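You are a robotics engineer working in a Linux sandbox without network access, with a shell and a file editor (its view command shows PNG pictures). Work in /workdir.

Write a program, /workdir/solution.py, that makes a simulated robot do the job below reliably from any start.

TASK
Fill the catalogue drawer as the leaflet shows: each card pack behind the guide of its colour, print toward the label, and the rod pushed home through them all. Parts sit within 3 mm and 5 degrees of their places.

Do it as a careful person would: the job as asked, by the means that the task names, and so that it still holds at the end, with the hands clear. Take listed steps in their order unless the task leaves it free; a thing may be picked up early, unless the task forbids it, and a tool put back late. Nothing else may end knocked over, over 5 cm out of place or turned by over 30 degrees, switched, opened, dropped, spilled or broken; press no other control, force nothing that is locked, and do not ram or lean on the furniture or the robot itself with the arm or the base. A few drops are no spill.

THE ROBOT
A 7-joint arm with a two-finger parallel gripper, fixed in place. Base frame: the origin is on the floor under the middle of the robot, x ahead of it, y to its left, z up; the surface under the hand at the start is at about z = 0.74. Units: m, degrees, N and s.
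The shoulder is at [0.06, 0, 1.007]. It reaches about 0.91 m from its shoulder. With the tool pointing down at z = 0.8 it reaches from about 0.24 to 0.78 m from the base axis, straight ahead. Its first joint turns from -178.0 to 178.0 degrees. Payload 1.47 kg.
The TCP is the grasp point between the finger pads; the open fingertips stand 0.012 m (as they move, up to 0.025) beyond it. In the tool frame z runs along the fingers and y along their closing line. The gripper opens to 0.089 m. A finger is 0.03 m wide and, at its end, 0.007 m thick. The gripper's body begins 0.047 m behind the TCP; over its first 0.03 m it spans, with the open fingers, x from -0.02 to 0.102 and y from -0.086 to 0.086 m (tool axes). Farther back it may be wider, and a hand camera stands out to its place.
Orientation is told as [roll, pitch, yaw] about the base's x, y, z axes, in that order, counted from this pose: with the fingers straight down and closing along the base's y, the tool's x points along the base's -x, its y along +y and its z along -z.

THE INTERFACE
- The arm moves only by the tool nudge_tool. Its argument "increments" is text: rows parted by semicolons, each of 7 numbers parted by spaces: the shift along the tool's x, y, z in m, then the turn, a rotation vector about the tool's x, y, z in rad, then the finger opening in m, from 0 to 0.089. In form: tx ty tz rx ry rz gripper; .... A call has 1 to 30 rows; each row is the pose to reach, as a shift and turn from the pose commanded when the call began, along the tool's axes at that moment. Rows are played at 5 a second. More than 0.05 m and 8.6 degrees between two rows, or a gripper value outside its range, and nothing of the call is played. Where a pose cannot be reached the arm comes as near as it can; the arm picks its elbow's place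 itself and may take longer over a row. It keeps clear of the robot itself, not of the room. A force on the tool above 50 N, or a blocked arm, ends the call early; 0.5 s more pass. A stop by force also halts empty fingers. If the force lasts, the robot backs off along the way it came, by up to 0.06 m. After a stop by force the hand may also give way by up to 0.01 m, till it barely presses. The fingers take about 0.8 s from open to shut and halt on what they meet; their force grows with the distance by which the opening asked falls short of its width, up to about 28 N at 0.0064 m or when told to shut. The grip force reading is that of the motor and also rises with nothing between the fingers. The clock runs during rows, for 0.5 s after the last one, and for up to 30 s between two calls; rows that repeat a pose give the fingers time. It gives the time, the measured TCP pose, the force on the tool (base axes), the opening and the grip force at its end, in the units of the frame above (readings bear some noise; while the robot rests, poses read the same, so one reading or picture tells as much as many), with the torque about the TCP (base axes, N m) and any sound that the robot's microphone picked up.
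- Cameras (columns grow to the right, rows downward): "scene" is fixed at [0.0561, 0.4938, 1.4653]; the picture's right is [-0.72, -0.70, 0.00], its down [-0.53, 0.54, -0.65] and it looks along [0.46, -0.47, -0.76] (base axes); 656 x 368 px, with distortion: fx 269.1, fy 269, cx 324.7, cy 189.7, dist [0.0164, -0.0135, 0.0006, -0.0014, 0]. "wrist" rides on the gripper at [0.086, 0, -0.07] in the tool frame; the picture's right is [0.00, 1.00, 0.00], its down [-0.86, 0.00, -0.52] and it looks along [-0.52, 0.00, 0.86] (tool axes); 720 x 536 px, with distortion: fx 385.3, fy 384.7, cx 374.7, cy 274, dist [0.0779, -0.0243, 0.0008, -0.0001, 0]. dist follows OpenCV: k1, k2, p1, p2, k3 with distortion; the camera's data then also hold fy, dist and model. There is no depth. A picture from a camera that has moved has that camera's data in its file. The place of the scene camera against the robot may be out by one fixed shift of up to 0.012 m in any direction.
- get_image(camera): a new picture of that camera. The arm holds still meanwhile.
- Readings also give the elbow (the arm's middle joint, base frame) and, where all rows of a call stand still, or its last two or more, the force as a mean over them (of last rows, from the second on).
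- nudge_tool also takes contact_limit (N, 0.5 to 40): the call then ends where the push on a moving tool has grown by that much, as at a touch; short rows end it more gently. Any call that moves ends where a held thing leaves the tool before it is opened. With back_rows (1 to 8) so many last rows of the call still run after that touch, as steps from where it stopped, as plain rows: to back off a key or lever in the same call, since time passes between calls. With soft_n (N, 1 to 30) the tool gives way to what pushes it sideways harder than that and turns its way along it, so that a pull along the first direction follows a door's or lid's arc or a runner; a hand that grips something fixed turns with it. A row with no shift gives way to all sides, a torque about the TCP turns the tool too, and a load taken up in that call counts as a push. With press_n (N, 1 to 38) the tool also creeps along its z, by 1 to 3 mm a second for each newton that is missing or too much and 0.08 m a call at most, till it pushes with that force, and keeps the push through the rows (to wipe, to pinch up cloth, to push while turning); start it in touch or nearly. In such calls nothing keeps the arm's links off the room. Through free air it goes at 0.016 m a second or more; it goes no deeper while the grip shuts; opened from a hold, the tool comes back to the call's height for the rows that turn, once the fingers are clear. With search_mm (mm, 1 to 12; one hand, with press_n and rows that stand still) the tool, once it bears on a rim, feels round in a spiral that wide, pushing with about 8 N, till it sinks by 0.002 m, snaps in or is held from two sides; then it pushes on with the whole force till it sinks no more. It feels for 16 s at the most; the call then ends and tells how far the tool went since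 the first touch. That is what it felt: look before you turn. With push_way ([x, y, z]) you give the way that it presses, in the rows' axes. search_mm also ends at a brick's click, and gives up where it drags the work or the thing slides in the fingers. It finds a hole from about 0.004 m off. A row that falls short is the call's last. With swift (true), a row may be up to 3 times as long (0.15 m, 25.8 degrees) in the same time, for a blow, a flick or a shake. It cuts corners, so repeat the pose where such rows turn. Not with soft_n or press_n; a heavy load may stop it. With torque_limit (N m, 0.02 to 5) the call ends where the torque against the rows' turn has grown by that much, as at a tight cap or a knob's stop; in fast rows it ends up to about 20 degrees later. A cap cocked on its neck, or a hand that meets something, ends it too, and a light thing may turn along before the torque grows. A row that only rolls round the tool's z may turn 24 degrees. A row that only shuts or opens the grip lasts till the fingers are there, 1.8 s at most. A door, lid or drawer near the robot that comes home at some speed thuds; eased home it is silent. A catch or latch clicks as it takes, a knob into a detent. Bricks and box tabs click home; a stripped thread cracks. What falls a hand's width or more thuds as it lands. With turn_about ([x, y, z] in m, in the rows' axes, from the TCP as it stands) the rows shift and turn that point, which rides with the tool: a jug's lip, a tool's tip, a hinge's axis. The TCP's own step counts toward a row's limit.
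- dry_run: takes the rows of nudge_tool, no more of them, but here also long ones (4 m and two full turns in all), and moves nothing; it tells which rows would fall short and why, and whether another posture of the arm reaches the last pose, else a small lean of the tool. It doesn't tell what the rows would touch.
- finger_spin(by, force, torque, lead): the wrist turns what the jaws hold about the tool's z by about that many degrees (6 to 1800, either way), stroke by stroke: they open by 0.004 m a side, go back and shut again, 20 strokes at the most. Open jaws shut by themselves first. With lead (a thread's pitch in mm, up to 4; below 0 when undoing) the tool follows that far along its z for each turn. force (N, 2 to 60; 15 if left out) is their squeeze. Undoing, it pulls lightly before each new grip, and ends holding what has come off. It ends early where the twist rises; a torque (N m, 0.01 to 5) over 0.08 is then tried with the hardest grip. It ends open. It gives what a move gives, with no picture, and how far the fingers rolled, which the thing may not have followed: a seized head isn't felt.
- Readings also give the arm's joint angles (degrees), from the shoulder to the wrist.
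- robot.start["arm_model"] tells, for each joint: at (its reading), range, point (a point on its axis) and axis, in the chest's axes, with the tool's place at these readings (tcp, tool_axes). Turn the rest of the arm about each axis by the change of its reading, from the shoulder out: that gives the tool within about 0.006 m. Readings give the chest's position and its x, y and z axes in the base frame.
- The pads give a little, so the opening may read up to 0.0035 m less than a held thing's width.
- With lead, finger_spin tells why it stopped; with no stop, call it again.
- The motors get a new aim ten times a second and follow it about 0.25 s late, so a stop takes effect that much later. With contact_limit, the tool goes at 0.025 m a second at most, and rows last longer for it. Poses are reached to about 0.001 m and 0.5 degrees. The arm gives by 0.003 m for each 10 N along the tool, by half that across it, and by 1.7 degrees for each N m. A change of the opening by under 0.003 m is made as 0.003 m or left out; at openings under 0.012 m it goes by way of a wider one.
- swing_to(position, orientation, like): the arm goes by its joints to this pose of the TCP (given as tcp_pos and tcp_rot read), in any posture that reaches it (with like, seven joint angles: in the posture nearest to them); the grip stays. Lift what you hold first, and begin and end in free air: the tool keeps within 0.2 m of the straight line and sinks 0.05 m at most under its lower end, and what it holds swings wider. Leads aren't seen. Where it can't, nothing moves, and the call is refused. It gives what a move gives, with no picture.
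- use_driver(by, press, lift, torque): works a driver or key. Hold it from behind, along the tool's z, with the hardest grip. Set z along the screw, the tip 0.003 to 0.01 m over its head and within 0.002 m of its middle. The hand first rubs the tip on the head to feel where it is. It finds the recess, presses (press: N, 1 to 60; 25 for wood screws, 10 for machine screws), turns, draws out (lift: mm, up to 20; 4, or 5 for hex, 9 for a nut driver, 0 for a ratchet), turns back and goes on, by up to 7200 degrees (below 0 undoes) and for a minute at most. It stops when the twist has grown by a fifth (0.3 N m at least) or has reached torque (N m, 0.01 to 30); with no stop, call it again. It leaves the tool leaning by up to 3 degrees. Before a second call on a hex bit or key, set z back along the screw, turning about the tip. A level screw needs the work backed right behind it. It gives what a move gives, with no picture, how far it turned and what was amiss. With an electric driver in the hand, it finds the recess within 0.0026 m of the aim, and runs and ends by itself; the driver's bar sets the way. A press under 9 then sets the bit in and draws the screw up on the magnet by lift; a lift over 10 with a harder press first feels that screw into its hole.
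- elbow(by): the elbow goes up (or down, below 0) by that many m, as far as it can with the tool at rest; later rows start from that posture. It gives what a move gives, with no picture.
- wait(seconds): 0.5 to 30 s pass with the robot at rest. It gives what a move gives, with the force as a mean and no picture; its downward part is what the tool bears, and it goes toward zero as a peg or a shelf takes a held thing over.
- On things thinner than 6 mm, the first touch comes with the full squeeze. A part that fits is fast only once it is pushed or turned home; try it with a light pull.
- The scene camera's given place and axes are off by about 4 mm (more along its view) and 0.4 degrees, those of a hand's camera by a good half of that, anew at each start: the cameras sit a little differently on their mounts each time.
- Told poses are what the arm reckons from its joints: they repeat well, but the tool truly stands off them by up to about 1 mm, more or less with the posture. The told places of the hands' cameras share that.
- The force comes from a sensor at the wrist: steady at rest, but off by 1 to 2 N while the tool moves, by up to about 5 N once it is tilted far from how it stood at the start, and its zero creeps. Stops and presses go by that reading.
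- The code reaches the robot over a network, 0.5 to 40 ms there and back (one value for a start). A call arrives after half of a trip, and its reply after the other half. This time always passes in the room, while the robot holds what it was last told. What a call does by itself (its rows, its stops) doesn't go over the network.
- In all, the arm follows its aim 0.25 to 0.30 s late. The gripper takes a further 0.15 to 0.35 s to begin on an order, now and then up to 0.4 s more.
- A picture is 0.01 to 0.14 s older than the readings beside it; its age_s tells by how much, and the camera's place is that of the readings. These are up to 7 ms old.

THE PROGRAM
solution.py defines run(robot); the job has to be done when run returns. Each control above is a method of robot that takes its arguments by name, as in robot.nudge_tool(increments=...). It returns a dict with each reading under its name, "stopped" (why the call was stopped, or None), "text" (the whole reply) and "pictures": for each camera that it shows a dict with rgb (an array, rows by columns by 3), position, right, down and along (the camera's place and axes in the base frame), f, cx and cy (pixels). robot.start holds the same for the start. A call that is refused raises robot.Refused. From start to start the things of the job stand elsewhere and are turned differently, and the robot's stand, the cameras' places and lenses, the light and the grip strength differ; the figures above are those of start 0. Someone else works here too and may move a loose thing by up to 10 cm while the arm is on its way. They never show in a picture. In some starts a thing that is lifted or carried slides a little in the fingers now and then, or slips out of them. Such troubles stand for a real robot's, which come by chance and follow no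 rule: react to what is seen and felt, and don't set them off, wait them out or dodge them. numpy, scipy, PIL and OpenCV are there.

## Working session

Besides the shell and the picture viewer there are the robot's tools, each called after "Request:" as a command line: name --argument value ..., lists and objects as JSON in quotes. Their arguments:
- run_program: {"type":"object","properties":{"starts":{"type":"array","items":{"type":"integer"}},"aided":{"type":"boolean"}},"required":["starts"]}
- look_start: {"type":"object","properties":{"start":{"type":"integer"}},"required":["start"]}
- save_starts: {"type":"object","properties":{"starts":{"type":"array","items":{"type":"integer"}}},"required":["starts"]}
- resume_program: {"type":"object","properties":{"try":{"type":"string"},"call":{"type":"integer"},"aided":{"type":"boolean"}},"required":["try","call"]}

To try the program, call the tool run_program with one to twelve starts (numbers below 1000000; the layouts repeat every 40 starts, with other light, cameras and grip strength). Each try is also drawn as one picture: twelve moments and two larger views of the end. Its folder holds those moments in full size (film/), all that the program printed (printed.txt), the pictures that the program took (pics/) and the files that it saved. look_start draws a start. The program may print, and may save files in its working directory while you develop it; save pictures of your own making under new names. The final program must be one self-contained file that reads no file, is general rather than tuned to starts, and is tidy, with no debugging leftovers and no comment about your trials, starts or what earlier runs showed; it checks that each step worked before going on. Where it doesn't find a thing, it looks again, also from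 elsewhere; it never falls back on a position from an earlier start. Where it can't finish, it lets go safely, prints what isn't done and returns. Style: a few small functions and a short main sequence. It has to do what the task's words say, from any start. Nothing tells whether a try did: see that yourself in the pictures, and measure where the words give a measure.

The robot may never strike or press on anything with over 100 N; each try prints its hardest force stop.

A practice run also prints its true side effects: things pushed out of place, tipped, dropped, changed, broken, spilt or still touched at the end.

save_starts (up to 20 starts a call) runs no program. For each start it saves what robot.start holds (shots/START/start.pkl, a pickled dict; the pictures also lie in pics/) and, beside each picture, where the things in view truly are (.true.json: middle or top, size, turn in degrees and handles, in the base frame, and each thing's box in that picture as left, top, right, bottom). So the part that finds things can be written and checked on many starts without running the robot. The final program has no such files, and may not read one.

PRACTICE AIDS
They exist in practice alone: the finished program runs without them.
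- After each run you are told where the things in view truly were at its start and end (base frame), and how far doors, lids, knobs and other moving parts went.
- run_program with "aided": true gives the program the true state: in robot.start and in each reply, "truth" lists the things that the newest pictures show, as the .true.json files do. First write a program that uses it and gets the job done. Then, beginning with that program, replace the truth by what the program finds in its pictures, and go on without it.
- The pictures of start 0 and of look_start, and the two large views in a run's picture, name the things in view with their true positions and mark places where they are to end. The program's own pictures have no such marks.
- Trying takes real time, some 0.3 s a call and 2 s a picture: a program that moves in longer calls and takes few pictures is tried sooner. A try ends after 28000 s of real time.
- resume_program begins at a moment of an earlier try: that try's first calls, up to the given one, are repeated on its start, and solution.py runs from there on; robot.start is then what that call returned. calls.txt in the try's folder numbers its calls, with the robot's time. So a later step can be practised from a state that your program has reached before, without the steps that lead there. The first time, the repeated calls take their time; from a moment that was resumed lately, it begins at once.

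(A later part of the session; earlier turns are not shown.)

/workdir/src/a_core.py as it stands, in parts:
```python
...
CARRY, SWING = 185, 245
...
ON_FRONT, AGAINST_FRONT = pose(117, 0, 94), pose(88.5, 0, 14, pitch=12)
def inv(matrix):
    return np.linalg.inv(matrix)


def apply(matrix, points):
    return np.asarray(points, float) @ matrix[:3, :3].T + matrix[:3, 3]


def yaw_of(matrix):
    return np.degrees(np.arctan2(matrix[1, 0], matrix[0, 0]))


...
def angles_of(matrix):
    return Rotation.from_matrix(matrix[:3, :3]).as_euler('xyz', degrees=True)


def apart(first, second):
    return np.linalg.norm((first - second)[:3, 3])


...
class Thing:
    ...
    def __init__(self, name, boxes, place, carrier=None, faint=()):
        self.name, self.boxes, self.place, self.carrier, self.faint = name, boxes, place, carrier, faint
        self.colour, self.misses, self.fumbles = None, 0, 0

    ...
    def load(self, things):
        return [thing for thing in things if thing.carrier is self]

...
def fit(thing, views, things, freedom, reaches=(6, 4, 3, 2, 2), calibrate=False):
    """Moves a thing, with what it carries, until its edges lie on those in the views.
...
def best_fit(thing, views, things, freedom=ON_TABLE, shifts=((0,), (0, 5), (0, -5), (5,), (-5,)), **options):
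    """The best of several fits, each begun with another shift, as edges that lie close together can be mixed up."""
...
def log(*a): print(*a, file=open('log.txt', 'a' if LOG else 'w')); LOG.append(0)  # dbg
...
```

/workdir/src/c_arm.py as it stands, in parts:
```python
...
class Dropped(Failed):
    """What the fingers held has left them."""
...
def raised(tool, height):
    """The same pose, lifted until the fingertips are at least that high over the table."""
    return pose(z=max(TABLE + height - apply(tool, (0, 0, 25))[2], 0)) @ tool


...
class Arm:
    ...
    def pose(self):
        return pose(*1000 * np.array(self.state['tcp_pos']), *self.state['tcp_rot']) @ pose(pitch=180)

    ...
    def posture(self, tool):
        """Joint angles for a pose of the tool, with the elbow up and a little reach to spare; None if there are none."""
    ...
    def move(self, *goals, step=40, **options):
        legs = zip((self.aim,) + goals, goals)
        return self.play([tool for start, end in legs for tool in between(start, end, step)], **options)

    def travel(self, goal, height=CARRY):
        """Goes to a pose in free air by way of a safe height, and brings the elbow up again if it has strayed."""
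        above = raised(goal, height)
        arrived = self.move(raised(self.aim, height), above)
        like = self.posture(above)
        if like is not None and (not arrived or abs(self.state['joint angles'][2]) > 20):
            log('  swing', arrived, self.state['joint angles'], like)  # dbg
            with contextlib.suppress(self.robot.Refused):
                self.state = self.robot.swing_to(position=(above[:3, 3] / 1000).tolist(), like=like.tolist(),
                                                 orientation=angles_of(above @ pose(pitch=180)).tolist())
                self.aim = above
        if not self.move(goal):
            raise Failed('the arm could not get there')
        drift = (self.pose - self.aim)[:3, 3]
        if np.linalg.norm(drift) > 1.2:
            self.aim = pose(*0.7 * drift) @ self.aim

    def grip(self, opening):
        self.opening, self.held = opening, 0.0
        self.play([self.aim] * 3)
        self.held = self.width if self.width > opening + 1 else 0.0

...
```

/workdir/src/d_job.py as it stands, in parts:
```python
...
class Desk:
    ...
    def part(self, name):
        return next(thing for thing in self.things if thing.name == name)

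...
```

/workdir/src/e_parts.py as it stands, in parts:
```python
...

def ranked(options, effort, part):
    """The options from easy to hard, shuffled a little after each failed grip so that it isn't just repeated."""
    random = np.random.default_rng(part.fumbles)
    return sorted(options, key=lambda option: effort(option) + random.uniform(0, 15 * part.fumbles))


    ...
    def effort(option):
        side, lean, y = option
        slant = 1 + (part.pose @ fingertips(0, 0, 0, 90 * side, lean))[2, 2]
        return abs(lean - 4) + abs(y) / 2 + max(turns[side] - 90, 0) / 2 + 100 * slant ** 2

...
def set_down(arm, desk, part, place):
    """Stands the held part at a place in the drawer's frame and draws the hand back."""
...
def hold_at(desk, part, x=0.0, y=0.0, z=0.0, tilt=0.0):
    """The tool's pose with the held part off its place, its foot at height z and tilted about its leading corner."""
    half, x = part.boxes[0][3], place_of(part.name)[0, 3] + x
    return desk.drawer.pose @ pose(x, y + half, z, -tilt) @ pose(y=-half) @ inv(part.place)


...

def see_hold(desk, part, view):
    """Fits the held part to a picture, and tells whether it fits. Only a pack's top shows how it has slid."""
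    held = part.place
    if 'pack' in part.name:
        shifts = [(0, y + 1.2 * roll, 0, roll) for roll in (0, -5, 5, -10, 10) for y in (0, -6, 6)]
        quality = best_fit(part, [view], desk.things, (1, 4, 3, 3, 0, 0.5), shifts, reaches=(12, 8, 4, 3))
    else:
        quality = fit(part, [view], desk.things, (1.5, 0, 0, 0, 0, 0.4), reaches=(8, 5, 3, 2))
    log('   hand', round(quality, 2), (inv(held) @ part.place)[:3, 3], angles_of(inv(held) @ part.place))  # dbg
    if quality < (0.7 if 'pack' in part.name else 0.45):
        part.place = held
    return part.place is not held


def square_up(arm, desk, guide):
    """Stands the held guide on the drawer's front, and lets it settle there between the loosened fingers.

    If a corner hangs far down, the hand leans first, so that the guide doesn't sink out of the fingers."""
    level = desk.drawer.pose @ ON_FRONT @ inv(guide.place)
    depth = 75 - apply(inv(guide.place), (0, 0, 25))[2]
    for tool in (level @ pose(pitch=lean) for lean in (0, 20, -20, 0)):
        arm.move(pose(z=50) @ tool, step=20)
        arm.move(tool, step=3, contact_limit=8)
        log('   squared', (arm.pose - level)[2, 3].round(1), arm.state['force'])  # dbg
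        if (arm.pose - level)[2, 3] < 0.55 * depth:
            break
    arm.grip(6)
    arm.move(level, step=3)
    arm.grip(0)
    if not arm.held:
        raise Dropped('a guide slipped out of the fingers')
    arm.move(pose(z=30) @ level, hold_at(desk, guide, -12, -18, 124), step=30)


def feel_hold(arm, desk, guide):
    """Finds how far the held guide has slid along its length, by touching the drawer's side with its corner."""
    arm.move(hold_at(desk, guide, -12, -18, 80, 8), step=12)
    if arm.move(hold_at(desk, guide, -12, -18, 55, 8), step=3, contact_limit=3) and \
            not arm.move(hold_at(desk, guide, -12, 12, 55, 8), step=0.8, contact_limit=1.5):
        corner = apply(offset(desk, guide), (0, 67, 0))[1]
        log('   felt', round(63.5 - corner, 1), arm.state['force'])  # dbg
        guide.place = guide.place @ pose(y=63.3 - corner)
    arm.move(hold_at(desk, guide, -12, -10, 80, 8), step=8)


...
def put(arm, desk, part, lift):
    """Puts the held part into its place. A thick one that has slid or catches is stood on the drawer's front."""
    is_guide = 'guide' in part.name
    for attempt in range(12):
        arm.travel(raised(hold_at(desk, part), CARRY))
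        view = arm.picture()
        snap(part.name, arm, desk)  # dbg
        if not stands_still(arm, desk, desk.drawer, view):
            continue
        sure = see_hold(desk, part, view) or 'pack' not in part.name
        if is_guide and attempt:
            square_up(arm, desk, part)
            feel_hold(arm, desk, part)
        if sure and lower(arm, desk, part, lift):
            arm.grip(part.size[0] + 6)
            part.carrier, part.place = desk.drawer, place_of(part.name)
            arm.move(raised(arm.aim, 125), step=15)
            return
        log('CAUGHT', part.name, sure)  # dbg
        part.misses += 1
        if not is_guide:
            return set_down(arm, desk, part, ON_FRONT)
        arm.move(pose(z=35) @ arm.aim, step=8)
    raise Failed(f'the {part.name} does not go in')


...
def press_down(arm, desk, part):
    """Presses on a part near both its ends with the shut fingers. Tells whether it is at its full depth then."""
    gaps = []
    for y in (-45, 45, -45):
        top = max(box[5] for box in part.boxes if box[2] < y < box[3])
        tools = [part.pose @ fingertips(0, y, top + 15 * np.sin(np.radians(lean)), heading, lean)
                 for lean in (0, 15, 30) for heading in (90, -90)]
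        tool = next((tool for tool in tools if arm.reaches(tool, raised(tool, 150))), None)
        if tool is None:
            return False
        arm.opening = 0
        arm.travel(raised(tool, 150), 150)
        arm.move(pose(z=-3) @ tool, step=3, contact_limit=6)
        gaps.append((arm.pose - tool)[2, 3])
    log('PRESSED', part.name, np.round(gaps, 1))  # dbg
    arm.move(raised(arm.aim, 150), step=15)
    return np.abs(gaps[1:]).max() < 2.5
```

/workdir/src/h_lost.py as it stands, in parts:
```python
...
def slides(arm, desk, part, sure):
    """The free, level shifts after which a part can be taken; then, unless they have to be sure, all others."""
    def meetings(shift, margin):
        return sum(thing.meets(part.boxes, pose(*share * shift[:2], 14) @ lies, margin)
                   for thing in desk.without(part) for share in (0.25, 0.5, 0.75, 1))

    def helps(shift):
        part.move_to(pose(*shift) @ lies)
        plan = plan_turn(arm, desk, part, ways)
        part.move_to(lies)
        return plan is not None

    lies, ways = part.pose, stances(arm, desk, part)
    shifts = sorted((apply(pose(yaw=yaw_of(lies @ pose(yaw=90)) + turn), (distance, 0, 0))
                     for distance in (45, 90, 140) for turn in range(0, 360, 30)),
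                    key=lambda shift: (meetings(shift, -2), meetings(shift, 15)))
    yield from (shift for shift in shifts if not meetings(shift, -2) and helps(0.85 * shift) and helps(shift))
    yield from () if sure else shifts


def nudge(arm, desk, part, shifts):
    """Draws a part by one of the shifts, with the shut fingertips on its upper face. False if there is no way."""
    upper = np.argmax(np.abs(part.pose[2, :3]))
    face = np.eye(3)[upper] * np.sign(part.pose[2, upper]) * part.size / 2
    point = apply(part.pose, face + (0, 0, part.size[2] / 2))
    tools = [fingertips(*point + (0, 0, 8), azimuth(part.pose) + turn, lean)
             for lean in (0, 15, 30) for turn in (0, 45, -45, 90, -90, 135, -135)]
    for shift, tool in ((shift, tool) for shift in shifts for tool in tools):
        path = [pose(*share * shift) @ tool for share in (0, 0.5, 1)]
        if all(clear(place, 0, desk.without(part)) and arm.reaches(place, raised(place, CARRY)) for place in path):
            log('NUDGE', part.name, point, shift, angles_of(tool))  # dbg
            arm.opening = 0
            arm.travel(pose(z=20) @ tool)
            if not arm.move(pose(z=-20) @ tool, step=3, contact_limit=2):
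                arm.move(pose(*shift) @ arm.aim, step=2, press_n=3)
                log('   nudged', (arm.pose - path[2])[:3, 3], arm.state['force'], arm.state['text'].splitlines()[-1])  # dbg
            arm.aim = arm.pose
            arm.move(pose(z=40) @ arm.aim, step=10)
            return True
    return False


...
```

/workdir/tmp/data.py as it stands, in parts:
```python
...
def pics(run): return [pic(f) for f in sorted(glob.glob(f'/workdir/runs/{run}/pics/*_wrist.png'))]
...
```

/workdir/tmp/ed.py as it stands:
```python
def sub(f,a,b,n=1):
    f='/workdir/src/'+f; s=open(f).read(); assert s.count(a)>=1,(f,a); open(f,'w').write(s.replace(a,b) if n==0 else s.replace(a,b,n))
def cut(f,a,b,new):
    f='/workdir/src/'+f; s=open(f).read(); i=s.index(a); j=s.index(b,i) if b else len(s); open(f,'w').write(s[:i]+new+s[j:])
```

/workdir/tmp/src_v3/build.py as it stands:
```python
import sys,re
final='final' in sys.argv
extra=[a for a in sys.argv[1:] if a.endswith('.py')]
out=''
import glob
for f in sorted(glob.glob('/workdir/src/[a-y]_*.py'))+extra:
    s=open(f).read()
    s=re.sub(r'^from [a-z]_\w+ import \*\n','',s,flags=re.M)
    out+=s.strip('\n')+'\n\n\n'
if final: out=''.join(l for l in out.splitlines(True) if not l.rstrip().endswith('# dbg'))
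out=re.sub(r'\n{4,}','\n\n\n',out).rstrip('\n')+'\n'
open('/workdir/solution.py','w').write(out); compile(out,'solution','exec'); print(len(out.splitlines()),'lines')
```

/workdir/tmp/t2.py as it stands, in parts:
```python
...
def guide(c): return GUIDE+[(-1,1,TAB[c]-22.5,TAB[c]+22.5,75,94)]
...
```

```bash
cd /workdir && cp -r src tmp/src_v4 && cat > tmp/e1.py <<'EOF'
from ed import *
cut('c_arm.py', "    def travel(self", "        like = self.posture(above)", '''    def lifted(self, tool, height):
        """The same pose lifted to a height, or nearly so at the end of the arm's reach."""
        options = [raised(tool, z) for z in range(height, min(height, CARRY) - 25, -12)]
        return next(filter(self.reaches, options), options[-1])

    def travel(self, goal, height=CARRY):
        """Goes to a pose in free air by way of a safe height, and brings the elbow up again if it has strayed."""
        above = self.lifted(goal, height)
        arrived = self.move(self.lifted(self.aim, height), above)
''')
cut('e_parts.py', "def see_hold(", "def feel_hold(", '''def see_hold(desk, part, view):
    """Fits the held part to a picture, and tells whether it fits. Only a pack's top shows how it has slid."""
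    held = part.place
    if 'pack' in part.name:
        shifts = [(0, y + 1.2 * roll, 0, roll) for roll in (0, -5, 5, -10, 10) for y in (0, -6, 6)]
        quality = best_fit(part, [view], desk.things, (1, 4, 3, 3, 0, 0.5), shifts, reaches=(12, 8, 4, 3))
        fits = quality > (0.6 if apart(held, part.place) < 2 else 0.7)
    else:
        fits = fit(part, [view], desk.things, (1.5, 0, 0, 0, 0, 0.4), reaches=(8, 5, 3, 2)) > 0.45
    log('   hand', round(quality, 2) if 'pack' in part.name else fits, (inv(held) @ part.place)[:3, 3], angles_of(inv(held) @ part.place))  # dbg
    if not fits:
        part.place = held
    return fits


def square_up(arm, desk, guide):
    """Stands the held guide on the drawer's front, and lets it settle there between the loosened fingers.

    If a corner hangs far down, the hand leans first. Returns False if the guide would still sink out of them."""
    level = desk.drawer.pose @ ON_FRONT @ inv(guide.place)
    depth = 75 - apply(inv(guide.place), (0, 0, 25))[2]
    for lean, share in ((0, 0.55), (20, 0.55), (-20, 0.55), (0, 0.85)):
        tool = level @ pose(pitch=lean)
        arm.move(pose(z=50) @ tool, step=20)
        arm.move(tool, step=3, contact_limit=8)
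        hang = (arm.pose - level)[2, 3]
        log('   squared', hang.round(1), arm.state['force'])  # dbg
        if hang < share * depth:
            break
    else:
        guide.place = guide.place @ pose(z=-hang)
        return False
    arm.grip(6)
    arm.move(level, step=3)
    arm.grip(0)
    if not arm.held:
        raise Dropped('a guide slipped out of the fingers')
    arm.move(pose(z=30) @ level, hold_at(desk, guide, -12, -18, 124), step=30)
    return True


''')
sub('e_parts.py', '''            square_up(arm, desk, part)
            feel_hold(arm, desk, part)
''', '''            if not square_up(arm, desk, part):
                return set_down(arm, desk, part, AGAINST_FRONT)
            feel_hold(arm, desk, part)
''')
sub('e_parts.py', '''    """Puts the held part into its place. A thick one that has slid or catches is stood on the drawer's front."""''',
 '''    """Puts the held part into its place. One that has slid too far in the fingers is stood at the drawer's front."""''')
sub('e_parts.py', '''def ranked(options, effort, part):
    """The options from easy to hard, shuffled a little after each failed grip so that it isn't just repeated."""
    random = np.random.default_rng(part.fumbles)
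    return sorted(options, key=lambda option: effort(option) + random.uniform(0, 15 * part.fumbles))''',
'''def ranked(options, effort, failures):
    """The options from easy to hard, shuffled a little after each failure so that it isn't just repeated."""
    random = np.random.default_rng(failures)
    return sorted(options, key=lambda option: effort(option) + random.uniform(0, 15 * failures))''')
sub('e_parts.py', 'ranked(options, effort, part)', 'ranked(options, effort, part.fumbles)')
sub('h_lost.py', 'effort, part):', 'effort, part.fumbles):')
sub('a_core.py', 'self.colour, self.misses, self.fumbles = None, 0, 0', 'self.colour, self.misses, self.fumbles, self.nudges = None, 0, 0, 0')
cut('h_lost.py', '    shifts = sorted((apply(pose(yaw=yaw_of(lies', '    yield from (shift', '''    shifts = ranked((apply(pose(yaw=yaw_of(lies @ pose(yaw=90)) + turn), (distance, 0, 0))
                     for distance in (45, 90, 140) for turn in range(0, 360, 30)),
                    lambda shift: 10 * meetings(shift, -2) + meetings(shift, 15), part.nudges)
''')
sub('h_lost.py', '''            arm.opening = 0
            arm.travel(pose(z=20) @ tool)''', '''            arm.opening, part.nudges = 0, part.nudges + 1
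            arm.travel(pose(z=20) @ tool)''')
sub('h_lost.py', 'step=2, press_n=3)', 'step=2, press_n=5, push_way=(-tool[2, :3]).tolist())')
EOF
PYTHONPATH=tmp python tmp/e1.py && cd src && python build.py && cd .. && grep -h DROPPED runs/*/log.txt | grep -v forced | wc -l; for d in runs/0[12]*_* runs/03*; do if grep -q "DROPPED" $d/log.txt 2>/dev/null && ! grep -q FORCED $d/log.txt; then echo $d $(grep -B8 -m1 DROPPED $d/log.txt | grep " grip " | tail -1 | cut -c1-50); fi; done
```

```text
1493 lines
17
runs/018_start118 purple pack grip 1 20 -20 11 lift 37 t 200.8
runs/018_start119
runs/018_start86 blue pack grip 1 0 44 11 lift 13 t 408.2
runs/020_start122 white pack grip [ 0. 0. 64.] [180. 0. 90.] lif
runs/020_start158 blue pack grip [ 0. 44. 64.] [180. -20. 90.] lift
runs/021_start122 purple pack grip [ 0. -20. 49.] [180. -20. 90.]
runs/021_start158 blue guide grip [ 0. 0. 47.] [180. 0. 90.] lif
runs/022_start13 purple guide grip [ 0. 0. 48.] [180. 0. 90.] l
runs/022_start20 yellow guide grip [ 0. 0. 48.] [180. 0. 90.] l
runs/022_start3 red guide grip [ 0. 0. 48.] [180. 0. 90.] lift
runs/022_start31 yellow guide grip [ 0. 0. 48.] [180. 0. 90.] l
runs/022_start37 purple guide grip [ 0. 0. 48.] [180. -10. 90.] l
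runs/022_start4 green guide grip [ 0. 0. 48.] [180. 0. 90.] li
runs/022_start7 orange guide grip [ 0. 0. 48.] [180. 0. 90.] l
runs/022_start8 orange guide grip [ 0. 0. 48.] [180. 0. 90.] l
runs/027_start122 purple pack grip [ 0. 3. 56.] [180. -30. 90.] t
runs/027_start158 purple pack grip [ 0. 3. 56.] [180. -30. 90.] t
runs/032_start118 purple guide grip [ 0. 0. 48.] [180. 0. 90.] t
runs/032_start122 white guide grip [ 0. 0. 48.] [180. 0. 90.] t
runs/034_start118 white guide grip [ 0. 0. 48.] [180. 0. 90.] t
runs/034_start69 follower grip [ 0. 0. 51.] [180. 0. -90.] t 131
runs/034_start7 red pack grip [ 0. 44. 56.] [180. -20. 90.] t 650
```

```bash
cd /workdir && PYTHONPATH=tmp python -c "
from ed import *
sub('c_arm.py','options), options[-1])','options), options[0])')" && cd src && python build.py && cd .. && cat tmp/dbg.py && cat > tmp/t50.py <<'EOF'
from dbg import *
from d_job import Desk
ims=[]
for run in ['034_start96','034_start7','034_start69','034_start126','033_start3','033_start8','033_start7','033_start20']:
    P=pics(run); S=pickle.load(open(f'/workdir/runs/{run}/snaps.pkl','rb'))
    c=[s[1] for s in S if s[0]=='rod']
    if c: ims.append(cv2.resize(P[c[0]]['rgb'][...,::-1],None,fx=0.7,fy=0.7))
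ims=ims[:6]
while len(ims)%3: ims.append(ims[0]*0)
cv2.imwrite('/workdir/tmp/a.png',np.vstack([np.hstack(ims[i:i+3]) for i in range(0,len(ims),3)]))
EOF
cd tmp && python t50.py
```

```text
1493 lines
import sys; sys.path.insert(0,'/workdir/src'); sys.path.insert(0,'/workdir/tmp')
from a_core import *
from data import *
import data
np.set_printoptions(precision=2,suppress=True,linewidth=170)
def draw(v,things,only=None,s=2,mask=True):
    im=cv2.resize(v.lens['rgb'][:,:,::-1],None,fx=s,fy=s,interpolation=cv2.INTER_CUBIC).copy()
    for t in (only or things):
        p,d=outline(t.boxes); P=apply(t.pose,p); ok=v.sees(P,things)
        for x,y in v.project(P[ok]): cv2.circle(im,(int(((x+.5)*s-.5)*16),int(((y+.5)*s-.5)*16)),12,(0,255,0),-1,cv2.LINE_AA,4)
    if mask:
        c,_=cv2.findContours(v.free,cv2.RETR_LIST,cv2.CHAIN_APPROX_SIMPLE); cv2.drawContours(im,[(k*s).astype(np.int32) for k in c],-1,(255,0,255),1)
    return im
def tpose(t,z=TABLE): return pose(t['centre'][0]*1e3,t['centre'][1]*1e3,z,yaw=t['yaw'])
import pickle
def load_desk(run,i,Desk):
    S=pickle.load(open(f'/workdir/runs/{run}/snaps.pkl','rb')); tag,count,mount,tool,aim,width,L=S[i]
    desk=Desk(); desk.things.append(desk.leaflet)
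    for t,(n,b,p,c,f) in zip(desk.things,L): t.name,t.boxes,t.faint,t.carrier,t.place=n,b,f,None,p
    for t,(n,b,p,c,f) in zip(desk.things,L):
        if c is not None: t.carrier=desk.things[c] if isinstance(c,int) else Thing('hand',[],tool); t.move_to(p)
    return desk,tag,count,mount,tool,width
```

View /workdir/tmp/a.png

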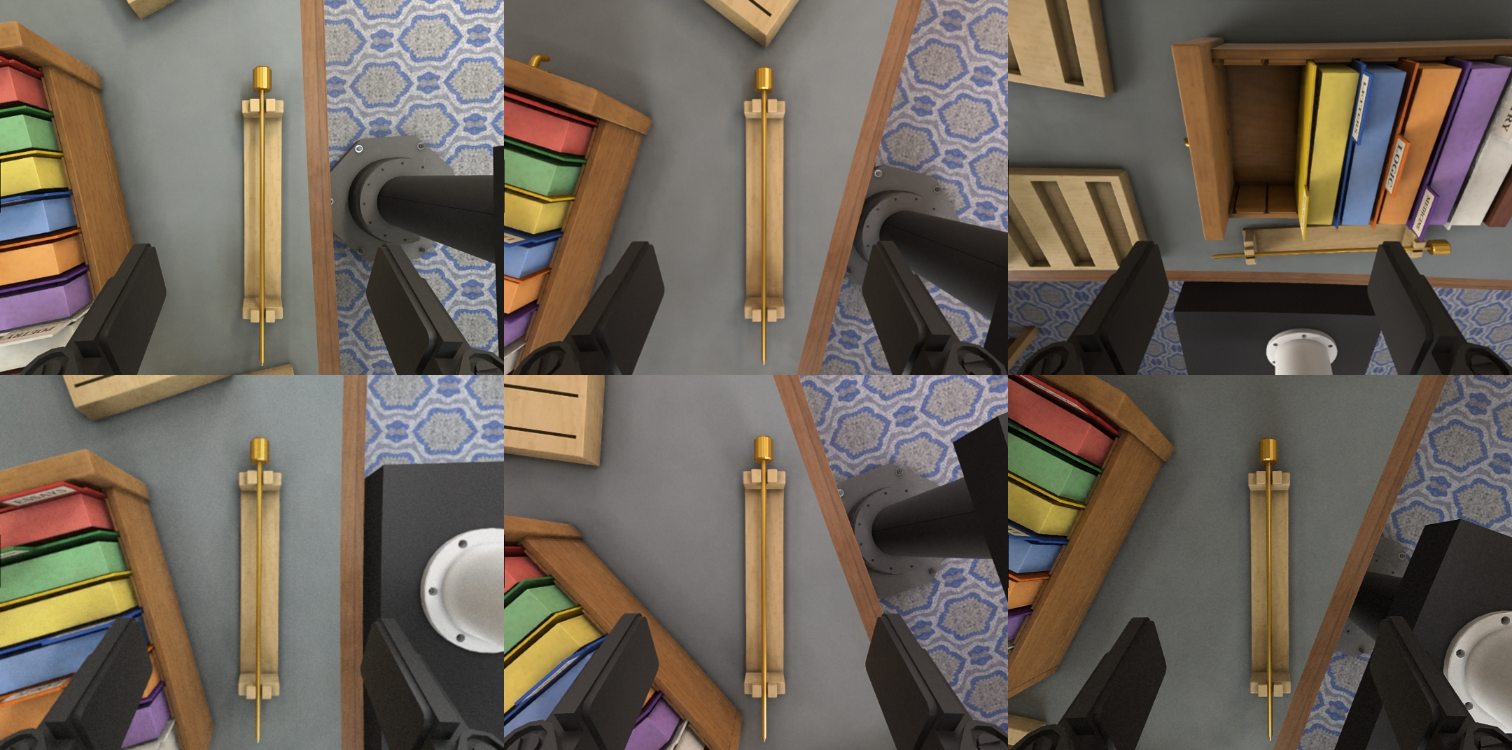

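Request:
run_program --starts '[201,205,209,210,212,215,217,219,221,222,223,224]'

```text
start 201: the program ran to its end; ended at 731 s after 447 calls; force stops 0; side effects: none; picture: runs/035_start201/film.png
truly, at the start (base frame, m): catalogue drawer middle [0.652, -0.034, 0.787], turned -88.0 degrees; guide card middle [0.546, -0.384, 0.793], turned -98.0 degrees; card pack middle [0.67, 0.307, 0.783], turned -92.0 degrees; guide card middle [0.531, -0.491, 0.793], turned -98.0 degrees; card pack middle [0.441, 0.343, 0.783], turned -92.0 degrees; guide card middle [0.561, -0.277, 0.793], turned -98.0 degrees; card pack middle [0.435, 0.176, 0.783], turned -92.0 degrees; guide card middle [0.541, -0.419, 0.793], turned -98.0 degrees; card pack middle [0.667, 0.251, 0.783], turned -92.0 degrees; guide card middle [0.556, -0.312, 0.793], turned -98.0 degrees; card pack middle [0.437, 0.232, 0.783], turned -92.0 degrees; guide card middle [0.536, -0.455, 0.793], turned -98.0 degrees; card pack middle [0.672, 0.363, 0.783], turned -92.0 degrees; guide card middle [0.551, -0.348, 0.793], turned -98.0 degrees; card pack middle [0.439, 0.288, 0.783], turned -92.0 degrees; follower block middle [0.665, 0.195, 0.785], turned -92.0 degrees
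truly, at the end (base frame, m): catalogue drawer middle [0.652, -0.034, 0.787], turned -86.0 degrees; guide card middle [0.659, -0.135, 0.801], turned -86.0 degrees; card pack middle [0.659, -0.118, 0.791], turned -86.0 degrees; guide card middle [0.657, -0.104, 0.801], turned -86.0 degrees; card pack middle [0.655, -0.088, 0.791], turned -86.0 degrees; guide card middle [0.655, -0.071, 0.801], turned -86.0 degrees; card pack middle [0.654, -0.055, 0.791], turned -86.0 degrees; guide card middle [0.653, -0.04, 0.801], turned -86.0 degrees; card pack middle [0.652, -0.023, 0.791], turned -86.0 degrees; guide card middle [0.651, -0.007, 0.801], turned -86.0 degrees; card pack middle [0.648, 0.009, 0.791], turned -86.0 degrees; guide card middle [0.649, 0.025, 0.801], turned -86.0 degrees; card pack middle [0.648, 0.04, 0.791], turned -85.0 degrees; guide card middle [0.645, 0.056, 0.801], turned -86.0 degrees; card pack middle [0.645, 0.072, 0.791], turned -86.0 degrees; follower block middle [0.644, 0.092, 0.793], turned -86.0 degrees
The drawer is filled and the rod is home.

start 205: the program ran to its end; ended at 790 s after 478 calls; force stops 0; side effects: none; picture: runs/035_start205/film.png
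truly, at the start (base frame, m): catalogue drawer middle [0.687, -0.081, 0.787], turned -95.0 degrees; guide card middle [0.525, -0.402, 0.793], turned -82.0 degrees; card pack middle [0.683, 0.245, 0.783], turned -90.0 degrees; guide card middle [0.54, -0.509, 0.793], turned -82.0 degrees; card pack middle [0.492, 0.317, 0.783], turned -85.0 degrees; guide card middle [0.51, -0.295, 0.793], turned -82.0 degrees; card pack middle [0.506, 0.149, 0.783], turned -85.0 degrees; guide card middle [0.53, -0.438, 0.793], turned -82.0 degrees; card pack middle [0.683, 0.189, 0.783], turned -90.0 degrees; guide card middle [0.515, -0.331, 0.793], turned -82.0 degrees; card pack middle [0.502, 0.205, 0.783], turned -85.0 degrees; guide card middle [0.535, -0.473, 0.793], turned -82.0 degrees; card pack middle [0.683, 0.301, 0.783], turned -90.0 degrees; guide card middle [0.52, -0.366, 0.793], turned -82.0 degrees; card pack middle [0.497, 0.261, 0.783], turned -85.0 degrees; follower block middle [0.684, 0.133, 0.785], turned -90.0 degrees
truly, at the end (base frame, m): catalogue drawer middle [0.687, -0.081, 0.787], turned -95.0 degrees; guide card middle [0.679, -0.183, 0.801], turned -95.0 degrees; card pack middle [0.681, -0.166, 0.791], turned -95.0 degrees; guide card middle [0.682, -0.151, 0.801], turned -95.0 degrees; card pack middle [0.682, -0.134, 0.791], turned -95.0 degrees; guide card middle [0.685, -0.118, 0.801], turned -95.0 degrees; card pack middle [0.686, -0.103, 0.791], turned -95.0 degrees; guide card middle [0.687, -0.087, 0.801], turned -95.0 degrees; card pack middle [0.689, -0.07, 0.791], turned -95.0 degrees; guide card middle [0.69, -0.055, 0.801], turned -95.0 degrees; card pack middle [0.69, -0.038, 0.791], turned -95.0 degrees; guide card middle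 [0.693, -0.023, 0.801], turned -95.0 degrees; card pack middle [0.694, -0.007, 0.791], turned -96.0 degrees; guide card middle [0.695, 0.009, 0.801], turned -95.0 degrees; card pack middle [0.697, 0.024, 0.791], turned -95.0 degrees; follower block middle [0.698, 0.045, 0.793], turned -95.0 degrees
The drawer is filled and the rod is home.

start 209: the program ran to its end; ended at 695 s after 429 calls; force stops 0; side effects: none; picture: runs/035_start209/film.png
truly, at the start (base frame, m): catalogue drawer middle [0.601, 0.037, 0.787], turned -114.0 degrees; guide card middle [0.408, -0.344, 0.793], turned -107.0 degrees; card pack middle [0.584, 0.369, 0.783], turned -77.0 degrees; guide card middle [0.377, -0.448, 0.793], turned -107.0 degrees; card pack middle [0.379, 0.416, 0.783], turned -81.0 degrees; guide card middle [0.439, -0.241, 0.793], turned -107.0 degrees; card pack middle [0.405, 0.251, 0.783], turned -81.0 degrees; guide card middle [0.398, -0.379, 0.793], turned -107.0 degrees; card pack middle [0.597, 0.315, 0.783], turned -77.0 degrees; guide card middle [0.429, -0.275, 0.793], turned -107.0 degrees; card pack middle [0.396, 0.306, 0.783], turned -81.0 degrees; guide card middle [0.388, -0.413, 0.793], turned -107.0 degrees; card pack middle [0.572, 0.424, 0.783], turned -77.0 degrees; guide card middle [0.419, -0.31, 0.793], turned -107.0 degrees; card pack middle [0.388, 0.361, 0.783], turned -81.0 degrees; follower block middle [0.609, 0.26, 0.785], turned -77.0 degrees
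truly, at the end (base frame, m): catalogue drawer middle [0.602, 0.037, 0.787], turned -102.0 degrees; guide card middle [0.58, -0.063, 0.801], turned -102.0 degrees; card pack middle [0.585, -0.046, 0.791], turned -102.0 degrees; guide card middle [0.587, -0.031, 0.801], turned -102.0 degrees; card pack middle [0.59, -0.016, 0.791], turned -102.0 degrees; guide card middle [0.594, 0.0, 0.801], turned -102.0 degrees; card pack middle [0.598, 0.017, 0.791], turned -102.0 degrees; guide card middle [0.601, 0.031, 0.801], turned -102.0 degrees; card pack middle [0.605, 0.048, 0.791], turned -102.0 degrees; guide card middle [0.608, 0.063, 0.801], turned -102.0 degrees; card pack middle [0.611, 0.077, 0.791], turned -102.0 degrees; guide card middle [0.615, 0.094, 0.801], turned -102.0 degrees; card pack middle [0.618, 0.109, 0.791], turned -104.0 degrees; guide card middle [0.621, 0.125, 0.801], turned -102.0 degrees; card pack middle [0.625, 0.14, 0.791], turned -103.0 degrees; follower block middle [0.628, 0.161, 0.793], turned -102.0 degrees
The drawer is filled and the rod is home.

start 210: the program ran to its end; ended at 926 s after 447 calls; force stops 0; side effects: none; picture: runs/035_start210/film.png
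truly, at the start (base frame, m): catalogue drawer middle [0.589, 0.051, 0.787], turned -77.0 degrees; guide card middle [0.417, -0.278, 0.793], turned -77.0 degrees; card pack middle [0.663, 0.376, 0.783], turned -98.0 degrees; guide card middle [0.441, -0.383, 0.793], turned -77.0 degrees; card pack middle [0.396, 0.424, 0.783], turned -91.0 degrees; guide card middle [0.392, -0.173, 0.793], turned -77.0 degrees; card pack middle [0.394, 0.256, 0.783], turned -91.0 degrees; guide card middle [0.425, -0.313, 0.793], turned -77.0 degrees; card pack middle [0.656, 0.321, 0.783], turned -98.0 degrees; guide card middle [0.4, -0.208, 0.793], turned -77.0 degrees; card pack middle [0.395, 0.312, 0.783], turned -91.0 degrees; guide card middle [0.433, -0.348, 0.793], turned -77.0 degrees; card pack middle [0.671, 0.432, 0.783], turned -98.0 degrees; guide card middle [0.408, -0.243, 0.793], turned -77.0 degrees; card pack middle [0.396, 0.368, 0.783], turned -91.0 degrees; follower block middle [0.648, 0.265, 0.785], turned -98.0 degrees
truly, at the end (base frame, m): catalogue drawer middle [0.589, 0.051, 0.787], turned -77.0 degrees; guide card middle [0.416, -0.278, 0.793], turned -77.0 degrees; card pack middle [0.663, 0.376, 0.783], turned -98.0 degrees; guide card middle [0.441, -0.383, 0.793], turned -77.0 degrees; card pack middle [0.396, 0.424, 0.783], turned -91.0 degrees; guide card middle [0.392, -0.172, 0.793], turned -77.0 degrees; card pack middle [0.394, 0.256, 0.783], turned -91.0 degrees; guide card middle [0.425, -0.313, 0.793], turned -77.0 degrees; card pack middle [0.656, 0.321, 0.783], turned -98.0 degrees; guide card middle [0.4, -0.207, 0.793], turned -77.0 degrees; card pack middle [0.395, 0.312, 0.783], turned -91.0 degrees; guide card middle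 [0.575, -0.002, 0.786], turned 13.0 degrees; card pack middle [0.671, 0.432, 0.783], turned -98.0 degrees; guide card middle [0.568, 0.139, 0.801], turned -77.0 degrees; card pack middle [0.564, 0.154, 0.791], turned -77.0 degrees; follower block middle [0.56, 0.174, 0.793], turned -76.0 degrees
Stopped, as the purple guide does not go in. Not in place: purple guide, purple pack, orange guide, orange pack, blue guide, blue pack, yellow guide, yellow pack, green guide, green pack, red guide, red pack, rod

start 212: the program ran to its end; ended at 1118 s after 652 calls; force stops 0; side effects: none; picture: runs/035_start212/film.png
truly, at the start (base frame, m): catalogue drawer middle [0.576, -0.073, 0.787], turned -92.0 degrees; guide card middle [0.448, -0.459, 0.793], turned -109.0 degrees; card pack middle [0.622, 0.238, 0.783], turned -88.0 degrees; guide card middle [0.413, -0.561, 0.793], turned -109.0 degrees; card pack middle [0.397, 0.348, 0.783], turned -90.0 degrees; guide card middle [0.484, -0.357, 0.793], turned -109.0 degrees; card pack middle [0.397, 0.18, 0.783], turned -90.0 degrees; guide card middle [0.436, -0.493, 0.793], turned -109.0 degrees; card pack middle [0.624, 0.182, 0.783], turned -88.0 degrees; guide card middle [0.472, -0.391, 0.793], turned -109.0 degrees; card pack middle [0.397, 0.236, 0.783], turned -90.0 degrees; guide card middle [0.425, -0.527, 0.793], turned -109.0 degrees; card pack middle [0.621, 0.294, 0.783], turned -88.0 degrees; guide card middle [0.46, -0.425, 0.793], turned -109.0 degrees; card pack middle [0.397, 0.292, 0.783], turned -90.0 degrees; follower block middle [0.625, 0.126, 0.785], turned -88.0 degrees
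truly, at the end (base frame, m): catalogue drawer middle [0.576, -0.074, 0.787], turned -88.0 degrees; guide card middle [0.58, -0.176, 0.801], turned -88.0 degrees; card pack middle [0.58, -0.16, 0.791], turned -88.0 degrees; guide card middle [0.578, -0.144, 0.801], turned -88.0 degrees; card pack middle [0.577, -0.128, 0.791], turned -88.0 degrees; guide card middle [0.577, -0.112, 0.801], turned -88.0 degrees; card pack middle [0.577, -0.094, 0.791], turned -88.0 degrees; guide card middle [0.576, -0.08, 0.801], turned -88.0 degrees; card pack middle [0.577, -0.063, 0.791], turned -88.0 degrees; guide card middle [0.576, -0.048, 0.801], turned -88.0 degrees; card pack middle [0.574, -0.031, 0.791], turned -88.0 degrees; guide card middle [0.574, -0.016, 0.801], turned -88.0 degrees; card pack middle [0.575, 0.0, 0.791], turned -88.0 degrees; guide card middle [0.573, 0.016, 0.801], turned -88.0 degrees; card pack middle [0.572, 0.033, 0.791], turned -88.0 degrees; follower block middle [0.572, 0.052, 0.793], turned -88.0 degrees
The drawer is filled and the rod is home.

start 215: the program ran to its end; ended at 911 s after 523 calls; force stops 0; side effects: none; picture: runs/035_start215/film.png
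truly, at the start (base frame, m): catalogue drawer middle [0.551, 0.015, 0.787], turned -113.0 degrees; guide card middle [0.414, -0.375, 0.793], turned -63.0 degrees; card pack middle [0.654, 0.382, 0.783], turned -115.0 degrees; guide card middle [0.463, -0.471, 0.793], turned -63.0 degrees; card pack middle [0.326, 0.403, 0.783], turned -89.0 degrees; guide card middle [0.365, -0.279, 0.793], turned -63.0 degrees; card pack middle [0.328, 0.235, 0.783], turned -89.0 degrees; guide card middle [0.43, -0.407, 0.793], turned -63.0 degrees; card pack middle [0.63, 0.331, 0.783], turned -115.0 degrees; guide card middle [0.381, -0.311, 0.793], turned -63.0 degrees; card pack middle [0.327, 0.291, 0.783], turned -89.0 degrees; guide card middle [0.447, -0.439, 0.793], turned -63.0 degrees; card pack middle [0.677, 0.432, 0.783], turned -115.0 degrees; guide card middle [0.398, -0.343, 0.793], turned -63.0 degrees; card pack middle [0.326, 0.347, 0.783], turned -89.0 degrees; follower block middle [0.607, 0.28, 0.785], turned -115.0 degrees
truly, at the end (base frame, m): catalogue drawer middle [0.551, 0.014, 0.787], turned -89.0 degrees; guide card middle [0.553, -0.087, 0.801], turned -89.0 degrees; card pack middle [0.554, -0.072, 0.791], turned -89.0 degrees; guide card middle [0.552, -0.055, 0.801], turned -89.0 degrees; card pack middle [0.551, -0.039, 0.791], turned -89.0 degrees; guide card middle [0.552, -0.023, 0.801], turned -89.0 degrees; card pack middle [0.552, -0.007, 0.791], turned -89.0 degrees; guide card middle [0.551, 0.009, 0.801], turned -89.0 degrees; card pack middle [0.552, 0.026, 0.791], turned -89.0 degrees; guide card middle [0.551, 0.041, 0.801], turned -89.0 degrees; card pack middle [0.55, 0.058, 0.791], turned -89.0 degrees; guide card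 middle [0.551, 0.073, 0.801], turned -89.0 degrees; card pack middle [0.549, 0.091, 0.791], turned -89.0 degrees; guide card middle [0.549, 0.105, 0.801], turned -89.0 degrees; card pack middle [0.55, 0.118, 0.791], turned -89.0 degrees; follower block middle [0.549, 0.14, 0.793], turned -88.0 degrees
The drawer is filled and the rod is home.

start 217: the program ran to its end; ended at 678 s after 420 calls; force stops 0; side effects: none; picture: runs/035_start217/film.png
truly, at the start (base frame, m): catalogue drawer middle [0.626, -0.089, 0.787], turned -89.0 degrees; guide card middle [0.433, -0.376, 0.793], turned -93.0 degrees; card pack middle [0.689, 0.266, 0.783], turned -102.0 degrees; guide card middle [0.428, -0.484, 0.793], turned -93.0 degrees; card pack middle [0.458, 0.329, 0.783], turned -94.0 degrees; guide card middle [0.438, -0.268, 0.793], turned -93.0 degrees; card pack middle [0.446, 0.162, 0.783], turned -94.0 degrees; guide card middle [0.431, -0.412, 0.793], turned -93.0 degrees; card pack middle [0.677, 0.211, 0.783], turned -102.0 degrees; guide card middle [0.436, -0.304, 0.793], turned -93.0 degrees; card pack middle [0.45, 0.217, 0.783], turned -94.0 degrees; guide card middle [0.43, -0.448, 0.793], turned -93.0 degrees; card pack middle [0.7, 0.321, 0.783], turned -102.0 degrees; guide card middle [0.434, -0.34, 0.793], turned -93.0 degrees; card pack middle [0.454, 0.273, 0.783], turned -94.0 degrees; follower block middle [0.665, 0.156, 0.785], turned -102.0 degrees
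truly, at the end (base frame, m): catalogue drawer middle [0.627, -0.089, 0.787], turned -89.0 degrees; guide card middle [0.627, -0.191, 0.801], turned -89.0 degrees; card pack middle [0.628, -0.173, 0.791], turned -90.0 degrees; guide card middle [0.628, -0.159, 0.801], turned -89.0 degrees; card pack middle [0.627, -0.143, 0.791], turned -89.0 degrees; guide card middle [0.627, -0.127, 0.801], turned -89.0 degrees; card pack middle [0.626, -0.111, 0.791], turned -89.0 degrees; guide card middle [0.627, -0.095, 0.801], turned -89.0 degrees; card pack middle [0.627, -0.078, 0.791], turned -89.0 degrees; guide card middle [0.626, -0.063, 0.801], turned -89.0 degrees; card pack middle [0.625, -0.047, 0.791], turned -89.0 degrees; guide card middle [0.626, -0.031, 0.801], turned -89.0 degrees; card pack middle [0.626, -0.017, 0.791], turned -89.0 degrees; guide card middle [0.626, 0.001, 0.801], turned -89.0 degrees; card pack middle [0.625, 0.016, 0.791], turned -89.0 degrees; follower block middle [0.625, 0.037, 0.793], turned -89.0 degrees
The drawer is filled and the rod is home.

start 219: the program ran to its end; ended at 845 s after 502 calls; force stops 0; side effects: none; picture: runs/035_start219/film.png
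truly, at the start (base frame, m): catalogue drawer middle [0.623, -0.048, 0.787], turned -77.0 degrees; guide card middle [0.541, -0.381, 0.793], turned -124.0 degrees; card pack middle [0.679, 0.307, 0.783], turned -101.0 degrees; guide card middle [0.48, -0.47, 0.793], turned -124.0 degrees; card pack middle [0.432, 0.365, 0.783], turned -93.0 degrees; guide card middle [0.602, -0.291, 0.793], turned -124.0 degrees; card pack middle [0.423, 0.197, 0.783], turned -93.0 degrees; guide card middle [0.521, -0.41, 0.793], turned -124.0 degrees; card pack middle [0.668, 0.252, 0.783], turned -101.0 degrees; guide card middle [0.582, -0.321, 0.793], turned -124.0 degrees; card pack middle [0.426, 0.253, 0.783], turned -93.0 degrees; guide card middle [0.501, -0.44, 0.793], turned -124.0 degrees; card pack middle [0.689, 0.362, 0.783], turned -101.0 degrees; guide card middle [0.561, -0.351, 0.793], turned -124.0 degrees; card pack middle [0.429, 0.309, 0.783], turned -93.0 degrees; follower block middle [0.657, 0.197, 0.785], turned -101.0 degrees
truly, at the end (base frame, m): catalogue drawer middle [0.624, -0.049, 0.787], turned -73.0 degrees; guide card middle [0.654, -0.146, 0.801], turned -73.0 degrees; card pack middle [0.649, -0.13, 0.791], turned -73.0 degrees; guide card middle [0.645, -0.115, 0.801], turned -73.0 degrees; card pack middle [0.639, -0.101, 0.791], turned -73.0 degrees; guide card middle [0.635, -0.084, 0.801], turned -73.0 degrees; card pack middle [0.631, -0.069, 0.791], turned -72.0 degrees; guide card middle [0.626, -0.054, 0.801], turned -73.0 degrees; card pack middle [0.621, -0.038, 0.791], turned -73.0 degrees; guide card middle [0.616, -0.023, 0.801], turned -73.0 degrees; card pack middle [0.611, -0.008, 0.791], turned -73.0 degrees;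 guide card middle [0.607, 0.008, 0.801], turned -73.0 degrees; card pack middle [0.603, 0.023, 0.791], turned -73.0 degrees; guide card middle [0.598, 0.038, 0.801], turned -73.0 degrees; card pack middle [0.593, 0.052, 0.791], turned -73.0 degrees; follower block middle [0.586, 0.072, 0.793], turned -73.0 degrees
The drawer is filled and the rod is home.

start 221: the program ran to its end; ended at 727 s after 451 calls; force stops 0; side effects: none; picture: runs/035_start221/film.png
truly, at the start (base frame, m): catalogue drawer middle [0.596, -0.05, 0.787], turned -78.0 degrees; guide card middle [0.563, -0.376, 0.793], turned -69.0 degrees; card pack middle [0.67, 0.314, 0.783], turned -89.0 degrees; guide card middle [0.602, -0.476, 0.793], turned -69.0 degrees; card pack middle [0.459, 0.348, 0.783], turned -92.0 degrees; guide card middle [0.524, -0.275, 0.793], turned -69.0 degrees; card pack middle [0.454, 0.18, 0.783], turned -92.0 degrees; guide card middle [0.576, -0.409, 0.793], turned -69.0 degrees; card pack middle [0.671, 0.258, 0.783], turned -89.0 degrees; guide card middle [0.537, -0.309, 0.793], turned -69.0 degrees; card pack middle [0.455, 0.236, 0.783], turned -92.0 degrees; guide card middle [0.589, -0.443, 0.793], turned -69.0 degrees; card pack middle [0.669, 0.37, 0.783], turned -89.0 degrees; guide card middle [0.55, -0.342, 0.793], turned -69.0 degrees; card pack middle [0.457, 0.292, 0.783], turned -92.0 degrees; follower block middle [0.673, 0.202, 0.785], turned -89.0 degrees
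truly, at the end (base frame, m): catalogue drawer middle [0.597, -0.05, 0.787], turned -75.0 degrees; guide card middle [0.624, -0.148, 0.801], turned -75.0 degrees; card pack middle [0.621, -0.133, 0.791], turned -75.0 degrees; guide card middle [0.616, -0.117, 0.801], turned -75.0 degrees; card pack middle [0.61, -0.101, 0.791], turned -75.0 degrees; guide card middle [0.608, -0.087, 0.801], turned -75.0 degrees; card pack middle [0.603, -0.072, 0.791], turned -75.0 degrees; guide card middle [0.598, -0.055, 0.801], turned -75.0 degrees; card pack middle [0.595, -0.039, 0.791], turned -75.0 degrees; guide card middle [0.59, -0.024, 0.801], turned -75.0 degrees; card pack middle [0.585, -0.01, 0.791], turned -75.0 degrees; guide card middle [0.581, 0.007, 0.801], turned -75.0 degrees; card pack middle [0.577, 0.022, 0.791], turned -74.0 degrees; guide card middle [0.573, 0.037, 0.801], turned -75.0 degrees; card pack middle [0.569, 0.052, 0.791], turned -75.0 degrees; follower block middle [0.563, 0.072, 0.793], turned -75.0 degrees
The drawer is filled and the rod is home.

start 222: the program ran to its end; ended at 716 s after 431 calls; force stops 0; side effects: none; picture: runs/035_start222/film.png
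truly, at the start (base frame, m): catalogue drawer middle [0.6, -0.052, 0.787], turned -110.0 degrees; guide card middle [0.4, -0.387, 0.793], turned -88.0 degrees; card pack middle [0.661, 0.279, 0.783], turned -86.0 degrees; guide card middle [0.403, -0.495, 0.793], turned -88.0 degrees; card pack middle [0.38, 0.309, 0.783], turned -93.0 degrees; guide card middle [0.396, -0.28, 0.793], turned -88.0 degrees; card pack middle [0.37, 0.141, 0.783], turned -93.0 degrees; guide card middle [0.401, -0.423, 0.793], turned -88.0 degrees; card pack middle [0.664, 0.223, 0.783], turned -86.0 degrees; guide card middle [0.397, -0.315, 0.793], turned -88.0 degrees; card pack middle [0.373, 0.197, 0.783], turned -93.0 degrees; guide card middle [0.402, -0.459, 0.793], turned -88.0 degrees; card pack middle [0.657, 0.335, 0.783], turned -86.0 degrees; guide card middle [0.398, -0.351, 0.793], turned -88.0 degrees; card pack middle [0.376, 0.253, 0.783], turned -93.0 degrees; follower block middle [0.668, 0.168, 0.785], turned -86.0 degrees
truly, at the end (base frame, m): catalogue drawer middle [0.601, -0.052, 0.787], turned -102.0 degrees; guide card middle [0.579, -0.152, 0.801], turned -102.0 degrees; card pack middle [0.584, -0.136, 0.791], turned -102.0 degrees; guide card middle [0.587, -0.12, 0.801], turned -102.0 degrees; card pack middle [0.589, -0.104, 0.791], turned -102.0 degrees; guide card middle [0.593, -0.089, 0.801], turned -102.0 degrees; card pack middle [0.596, -0.074, 0.791], turned -101.0 degrees; guide card middle [0.6, -0.057, 0.801], turned -102.0 degrees; card pack middle [0.603, -0.041, 0.791], turned -102.0 degrees; guide card middle [0.607, -0.026, 0.801], turned -102.0 degrees; card pack middle [0.608, -0.01, 0.791], turned -102.0 degrees; guide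 card middle [0.613, 0.005, 0.801], turned -102.0 degrees; card pack middle [0.617, 0.02, 0.791], turned -101.0 degrees; guide card middle [0.619, 0.036, 0.801], turned -102.0 degrees; card pack middle [0.623, 0.051, 0.791], turned -102.0 degrees; follower block middle [0.627, 0.072, 0.793], turned -102.0 degrees
The drawer is filled and the rod is home.

start 223: the program ran to its end; ended at 1145 s after 673 calls; force stops 0; side effects: none; picture: runs/035_start223/film.png
truly, at the start (base frame, m): catalogue drawer middle [0.553, -0.014, 0.787], turned -112.0 degrees; guide card middle [0.421, -0.351, 0.793], turned -87.0 degrees; card pack middle [0.614, 0.327, 0.783], turned -75.0 degrees; guide card middle [0.426, -0.459, 0.793], turned -87.0 degrees; card pack middle [0.342, 0.362, 0.783], turned -94.0 degrees; guide card middle [0.416, -0.243, 0.793], turned -87.0 degrees; card pack middle [0.331, 0.194, 0.783], turned -94.0 degrees; guide card middle [0.423, -0.387, 0.793], turned -87.0 degrees; card pack middle [0.629, 0.273, 0.783], turned -75.0 degrees; guide card middle [0.418, -0.279, 0.793], turned -87.0 degrees; card pack middle [0.335, 0.25, 0.783], turned -94.0 degrees; guide card middle [0.425, -0.423, 0.793], turned -87.0 degrees; card pack middle [0.599, 0.381, 0.783], turned -75.0 degrees; guide card middle [0.419, -0.315, 0.793], turned -87.0 degrees; card pack middle [0.339, 0.306, 0.783], turned -94.0 degrees; follower block middle [0.644, 0.219, 0.785], turned -75.0 degrees
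truly, at the end (base frame, m): catalogue drawer middle [0.554, -0.014, 0.787], turned -92.0 degrees; guide card middle [0.55, -0.116, 0.801], turned -92.0 degrees; card pack middle [0.552, -0.099, 0.791], turned -92.0 degrees; guide card middle [0.552, -0.084, 0.801], turned -92.0 degrees; card pack middle [0.551, -0.066, 0.791], turned -92.0 degrees; guide card middle [0.552, -0.052, 0.801], turned -92.0 degrees; card pack middle [0.553, -0.037, 0.791], turned -92.0 degrees; guide card middle [0.553, -0.02, 0.801], turned -92.0 degrees; card pack middle [0.554, -0.003, 0.791], turned -92.0 degrees; guide card middle [0.555, 0.012, 0.801], turned -92.0 degrees; card pack middle [0.554, 0.027, 0.791], turned -92.0 degrees; guide card middle [0.555, 0.044, 0.801], turned -92.0 degrees; card pack middle [0.556, 0.058, 0.791], turned -93.0 degrees; guide card middle [0.557, 0.076, 0.801], turned -92.0 degrees; card pack middle [0.558, 0.092, 0.791], turned -91.0 degrees; follower block middle [0.559, 0.112, 0.793], turned -92.0 degrees
The drawer is filled and the rod is home.

start 224: the program ran to its end; ended at 760 s after 473 calls; force stops 0; side effects: none; picture: runs/035_start224/film.png
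truly, at the start (base frame, m): catalogue drawer middle [0.587, 0.003, 0.787], turned -89.0 degrees; guide card middle [0.492, -0.409, 0.793], turned -114.0 degrees; card pack middle [0.629, 0.325, 0.783], turned -91.0 degrees; guide card middle [0.448, -0.508, 0.793], turned -114.0 degrees; card pack middle [0.39, 0.335, 0.783], turned -89.0 degrees; guide card middle [0.535, -0.31, 0.793], turned -114.0 degrees; card pack middle [0.393, 0.167, 0.783], turned -89.0 degrees; guide card middle [0.477, -0.442, 0.793], turned -114.0 degrees; card pack middle [0.628, 0.269, 0.783], turned -91.0 degrees; guide card middle [0.521, -0.343, 0.793], turned -114.0 degrees; card pack middle [0.392, 0.223, 0.783], turned -89.0 degrees; guide card middle [0.463, -0.475, 0.793], turned -114.0 degrees; card pack middle [0.63, 0.381, 0.783], turned -91.0 degrees; guide card middle [0.506, -0.376, 0.793], turned -114.0 degrees; card pack middle [0.391, 0.279, 0.783], turned -89.0 degrees; follower block middle [0.626, 0.213, 0.785], turned -91.0 degrees
truly, at the end (base frame, m): catalogue drawer middle [0.587, 0.002, 0.787], turned -81.0 degrees; guide card middle [0.602, -0.098, 0.801], turned -81.0 degrees; card pack middle [0.6, -0.082, 0.791], turned -81.0 degrees; guide card middle [0.597, -0.067, 0.801], turned -81.0 degrees; card pack middle [0.594, -0.05, 0.791], turned -81.0 degrees; guide card middle [0.592, -0.036, 0.801], turned -81.0 degrees; card pack middle [0.59, -0.018, 0.791], turned -80.0 degrees; guide card middle [0.587, -0.003, 0.801], turned -81.0 degrees; card pack middle [0.586, 0.013, 0.791], turned -82.0 degrees; guide card middle [0.582, 0.028, 0.801], turned -81.0 degrees; card pack middle [0.579, 0.045, 0.791], turned -81.0 degrees; guide card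 middle [0.578, 0.06, 0.801], turned -81.0 degrees; card pack middle [0.576, 0.076, 0.791], turned -81.0 degrees; guide card middle [0.573, 0.091, 0.801], turned -81.0 degrees; card pack middle [0.57, 0.106, 0.791], turned -82.0 degrees; follower block middle [0.566, 0.127, 0.793], turned -81.0 degrees
The drawer is filled and the rod is home.
```

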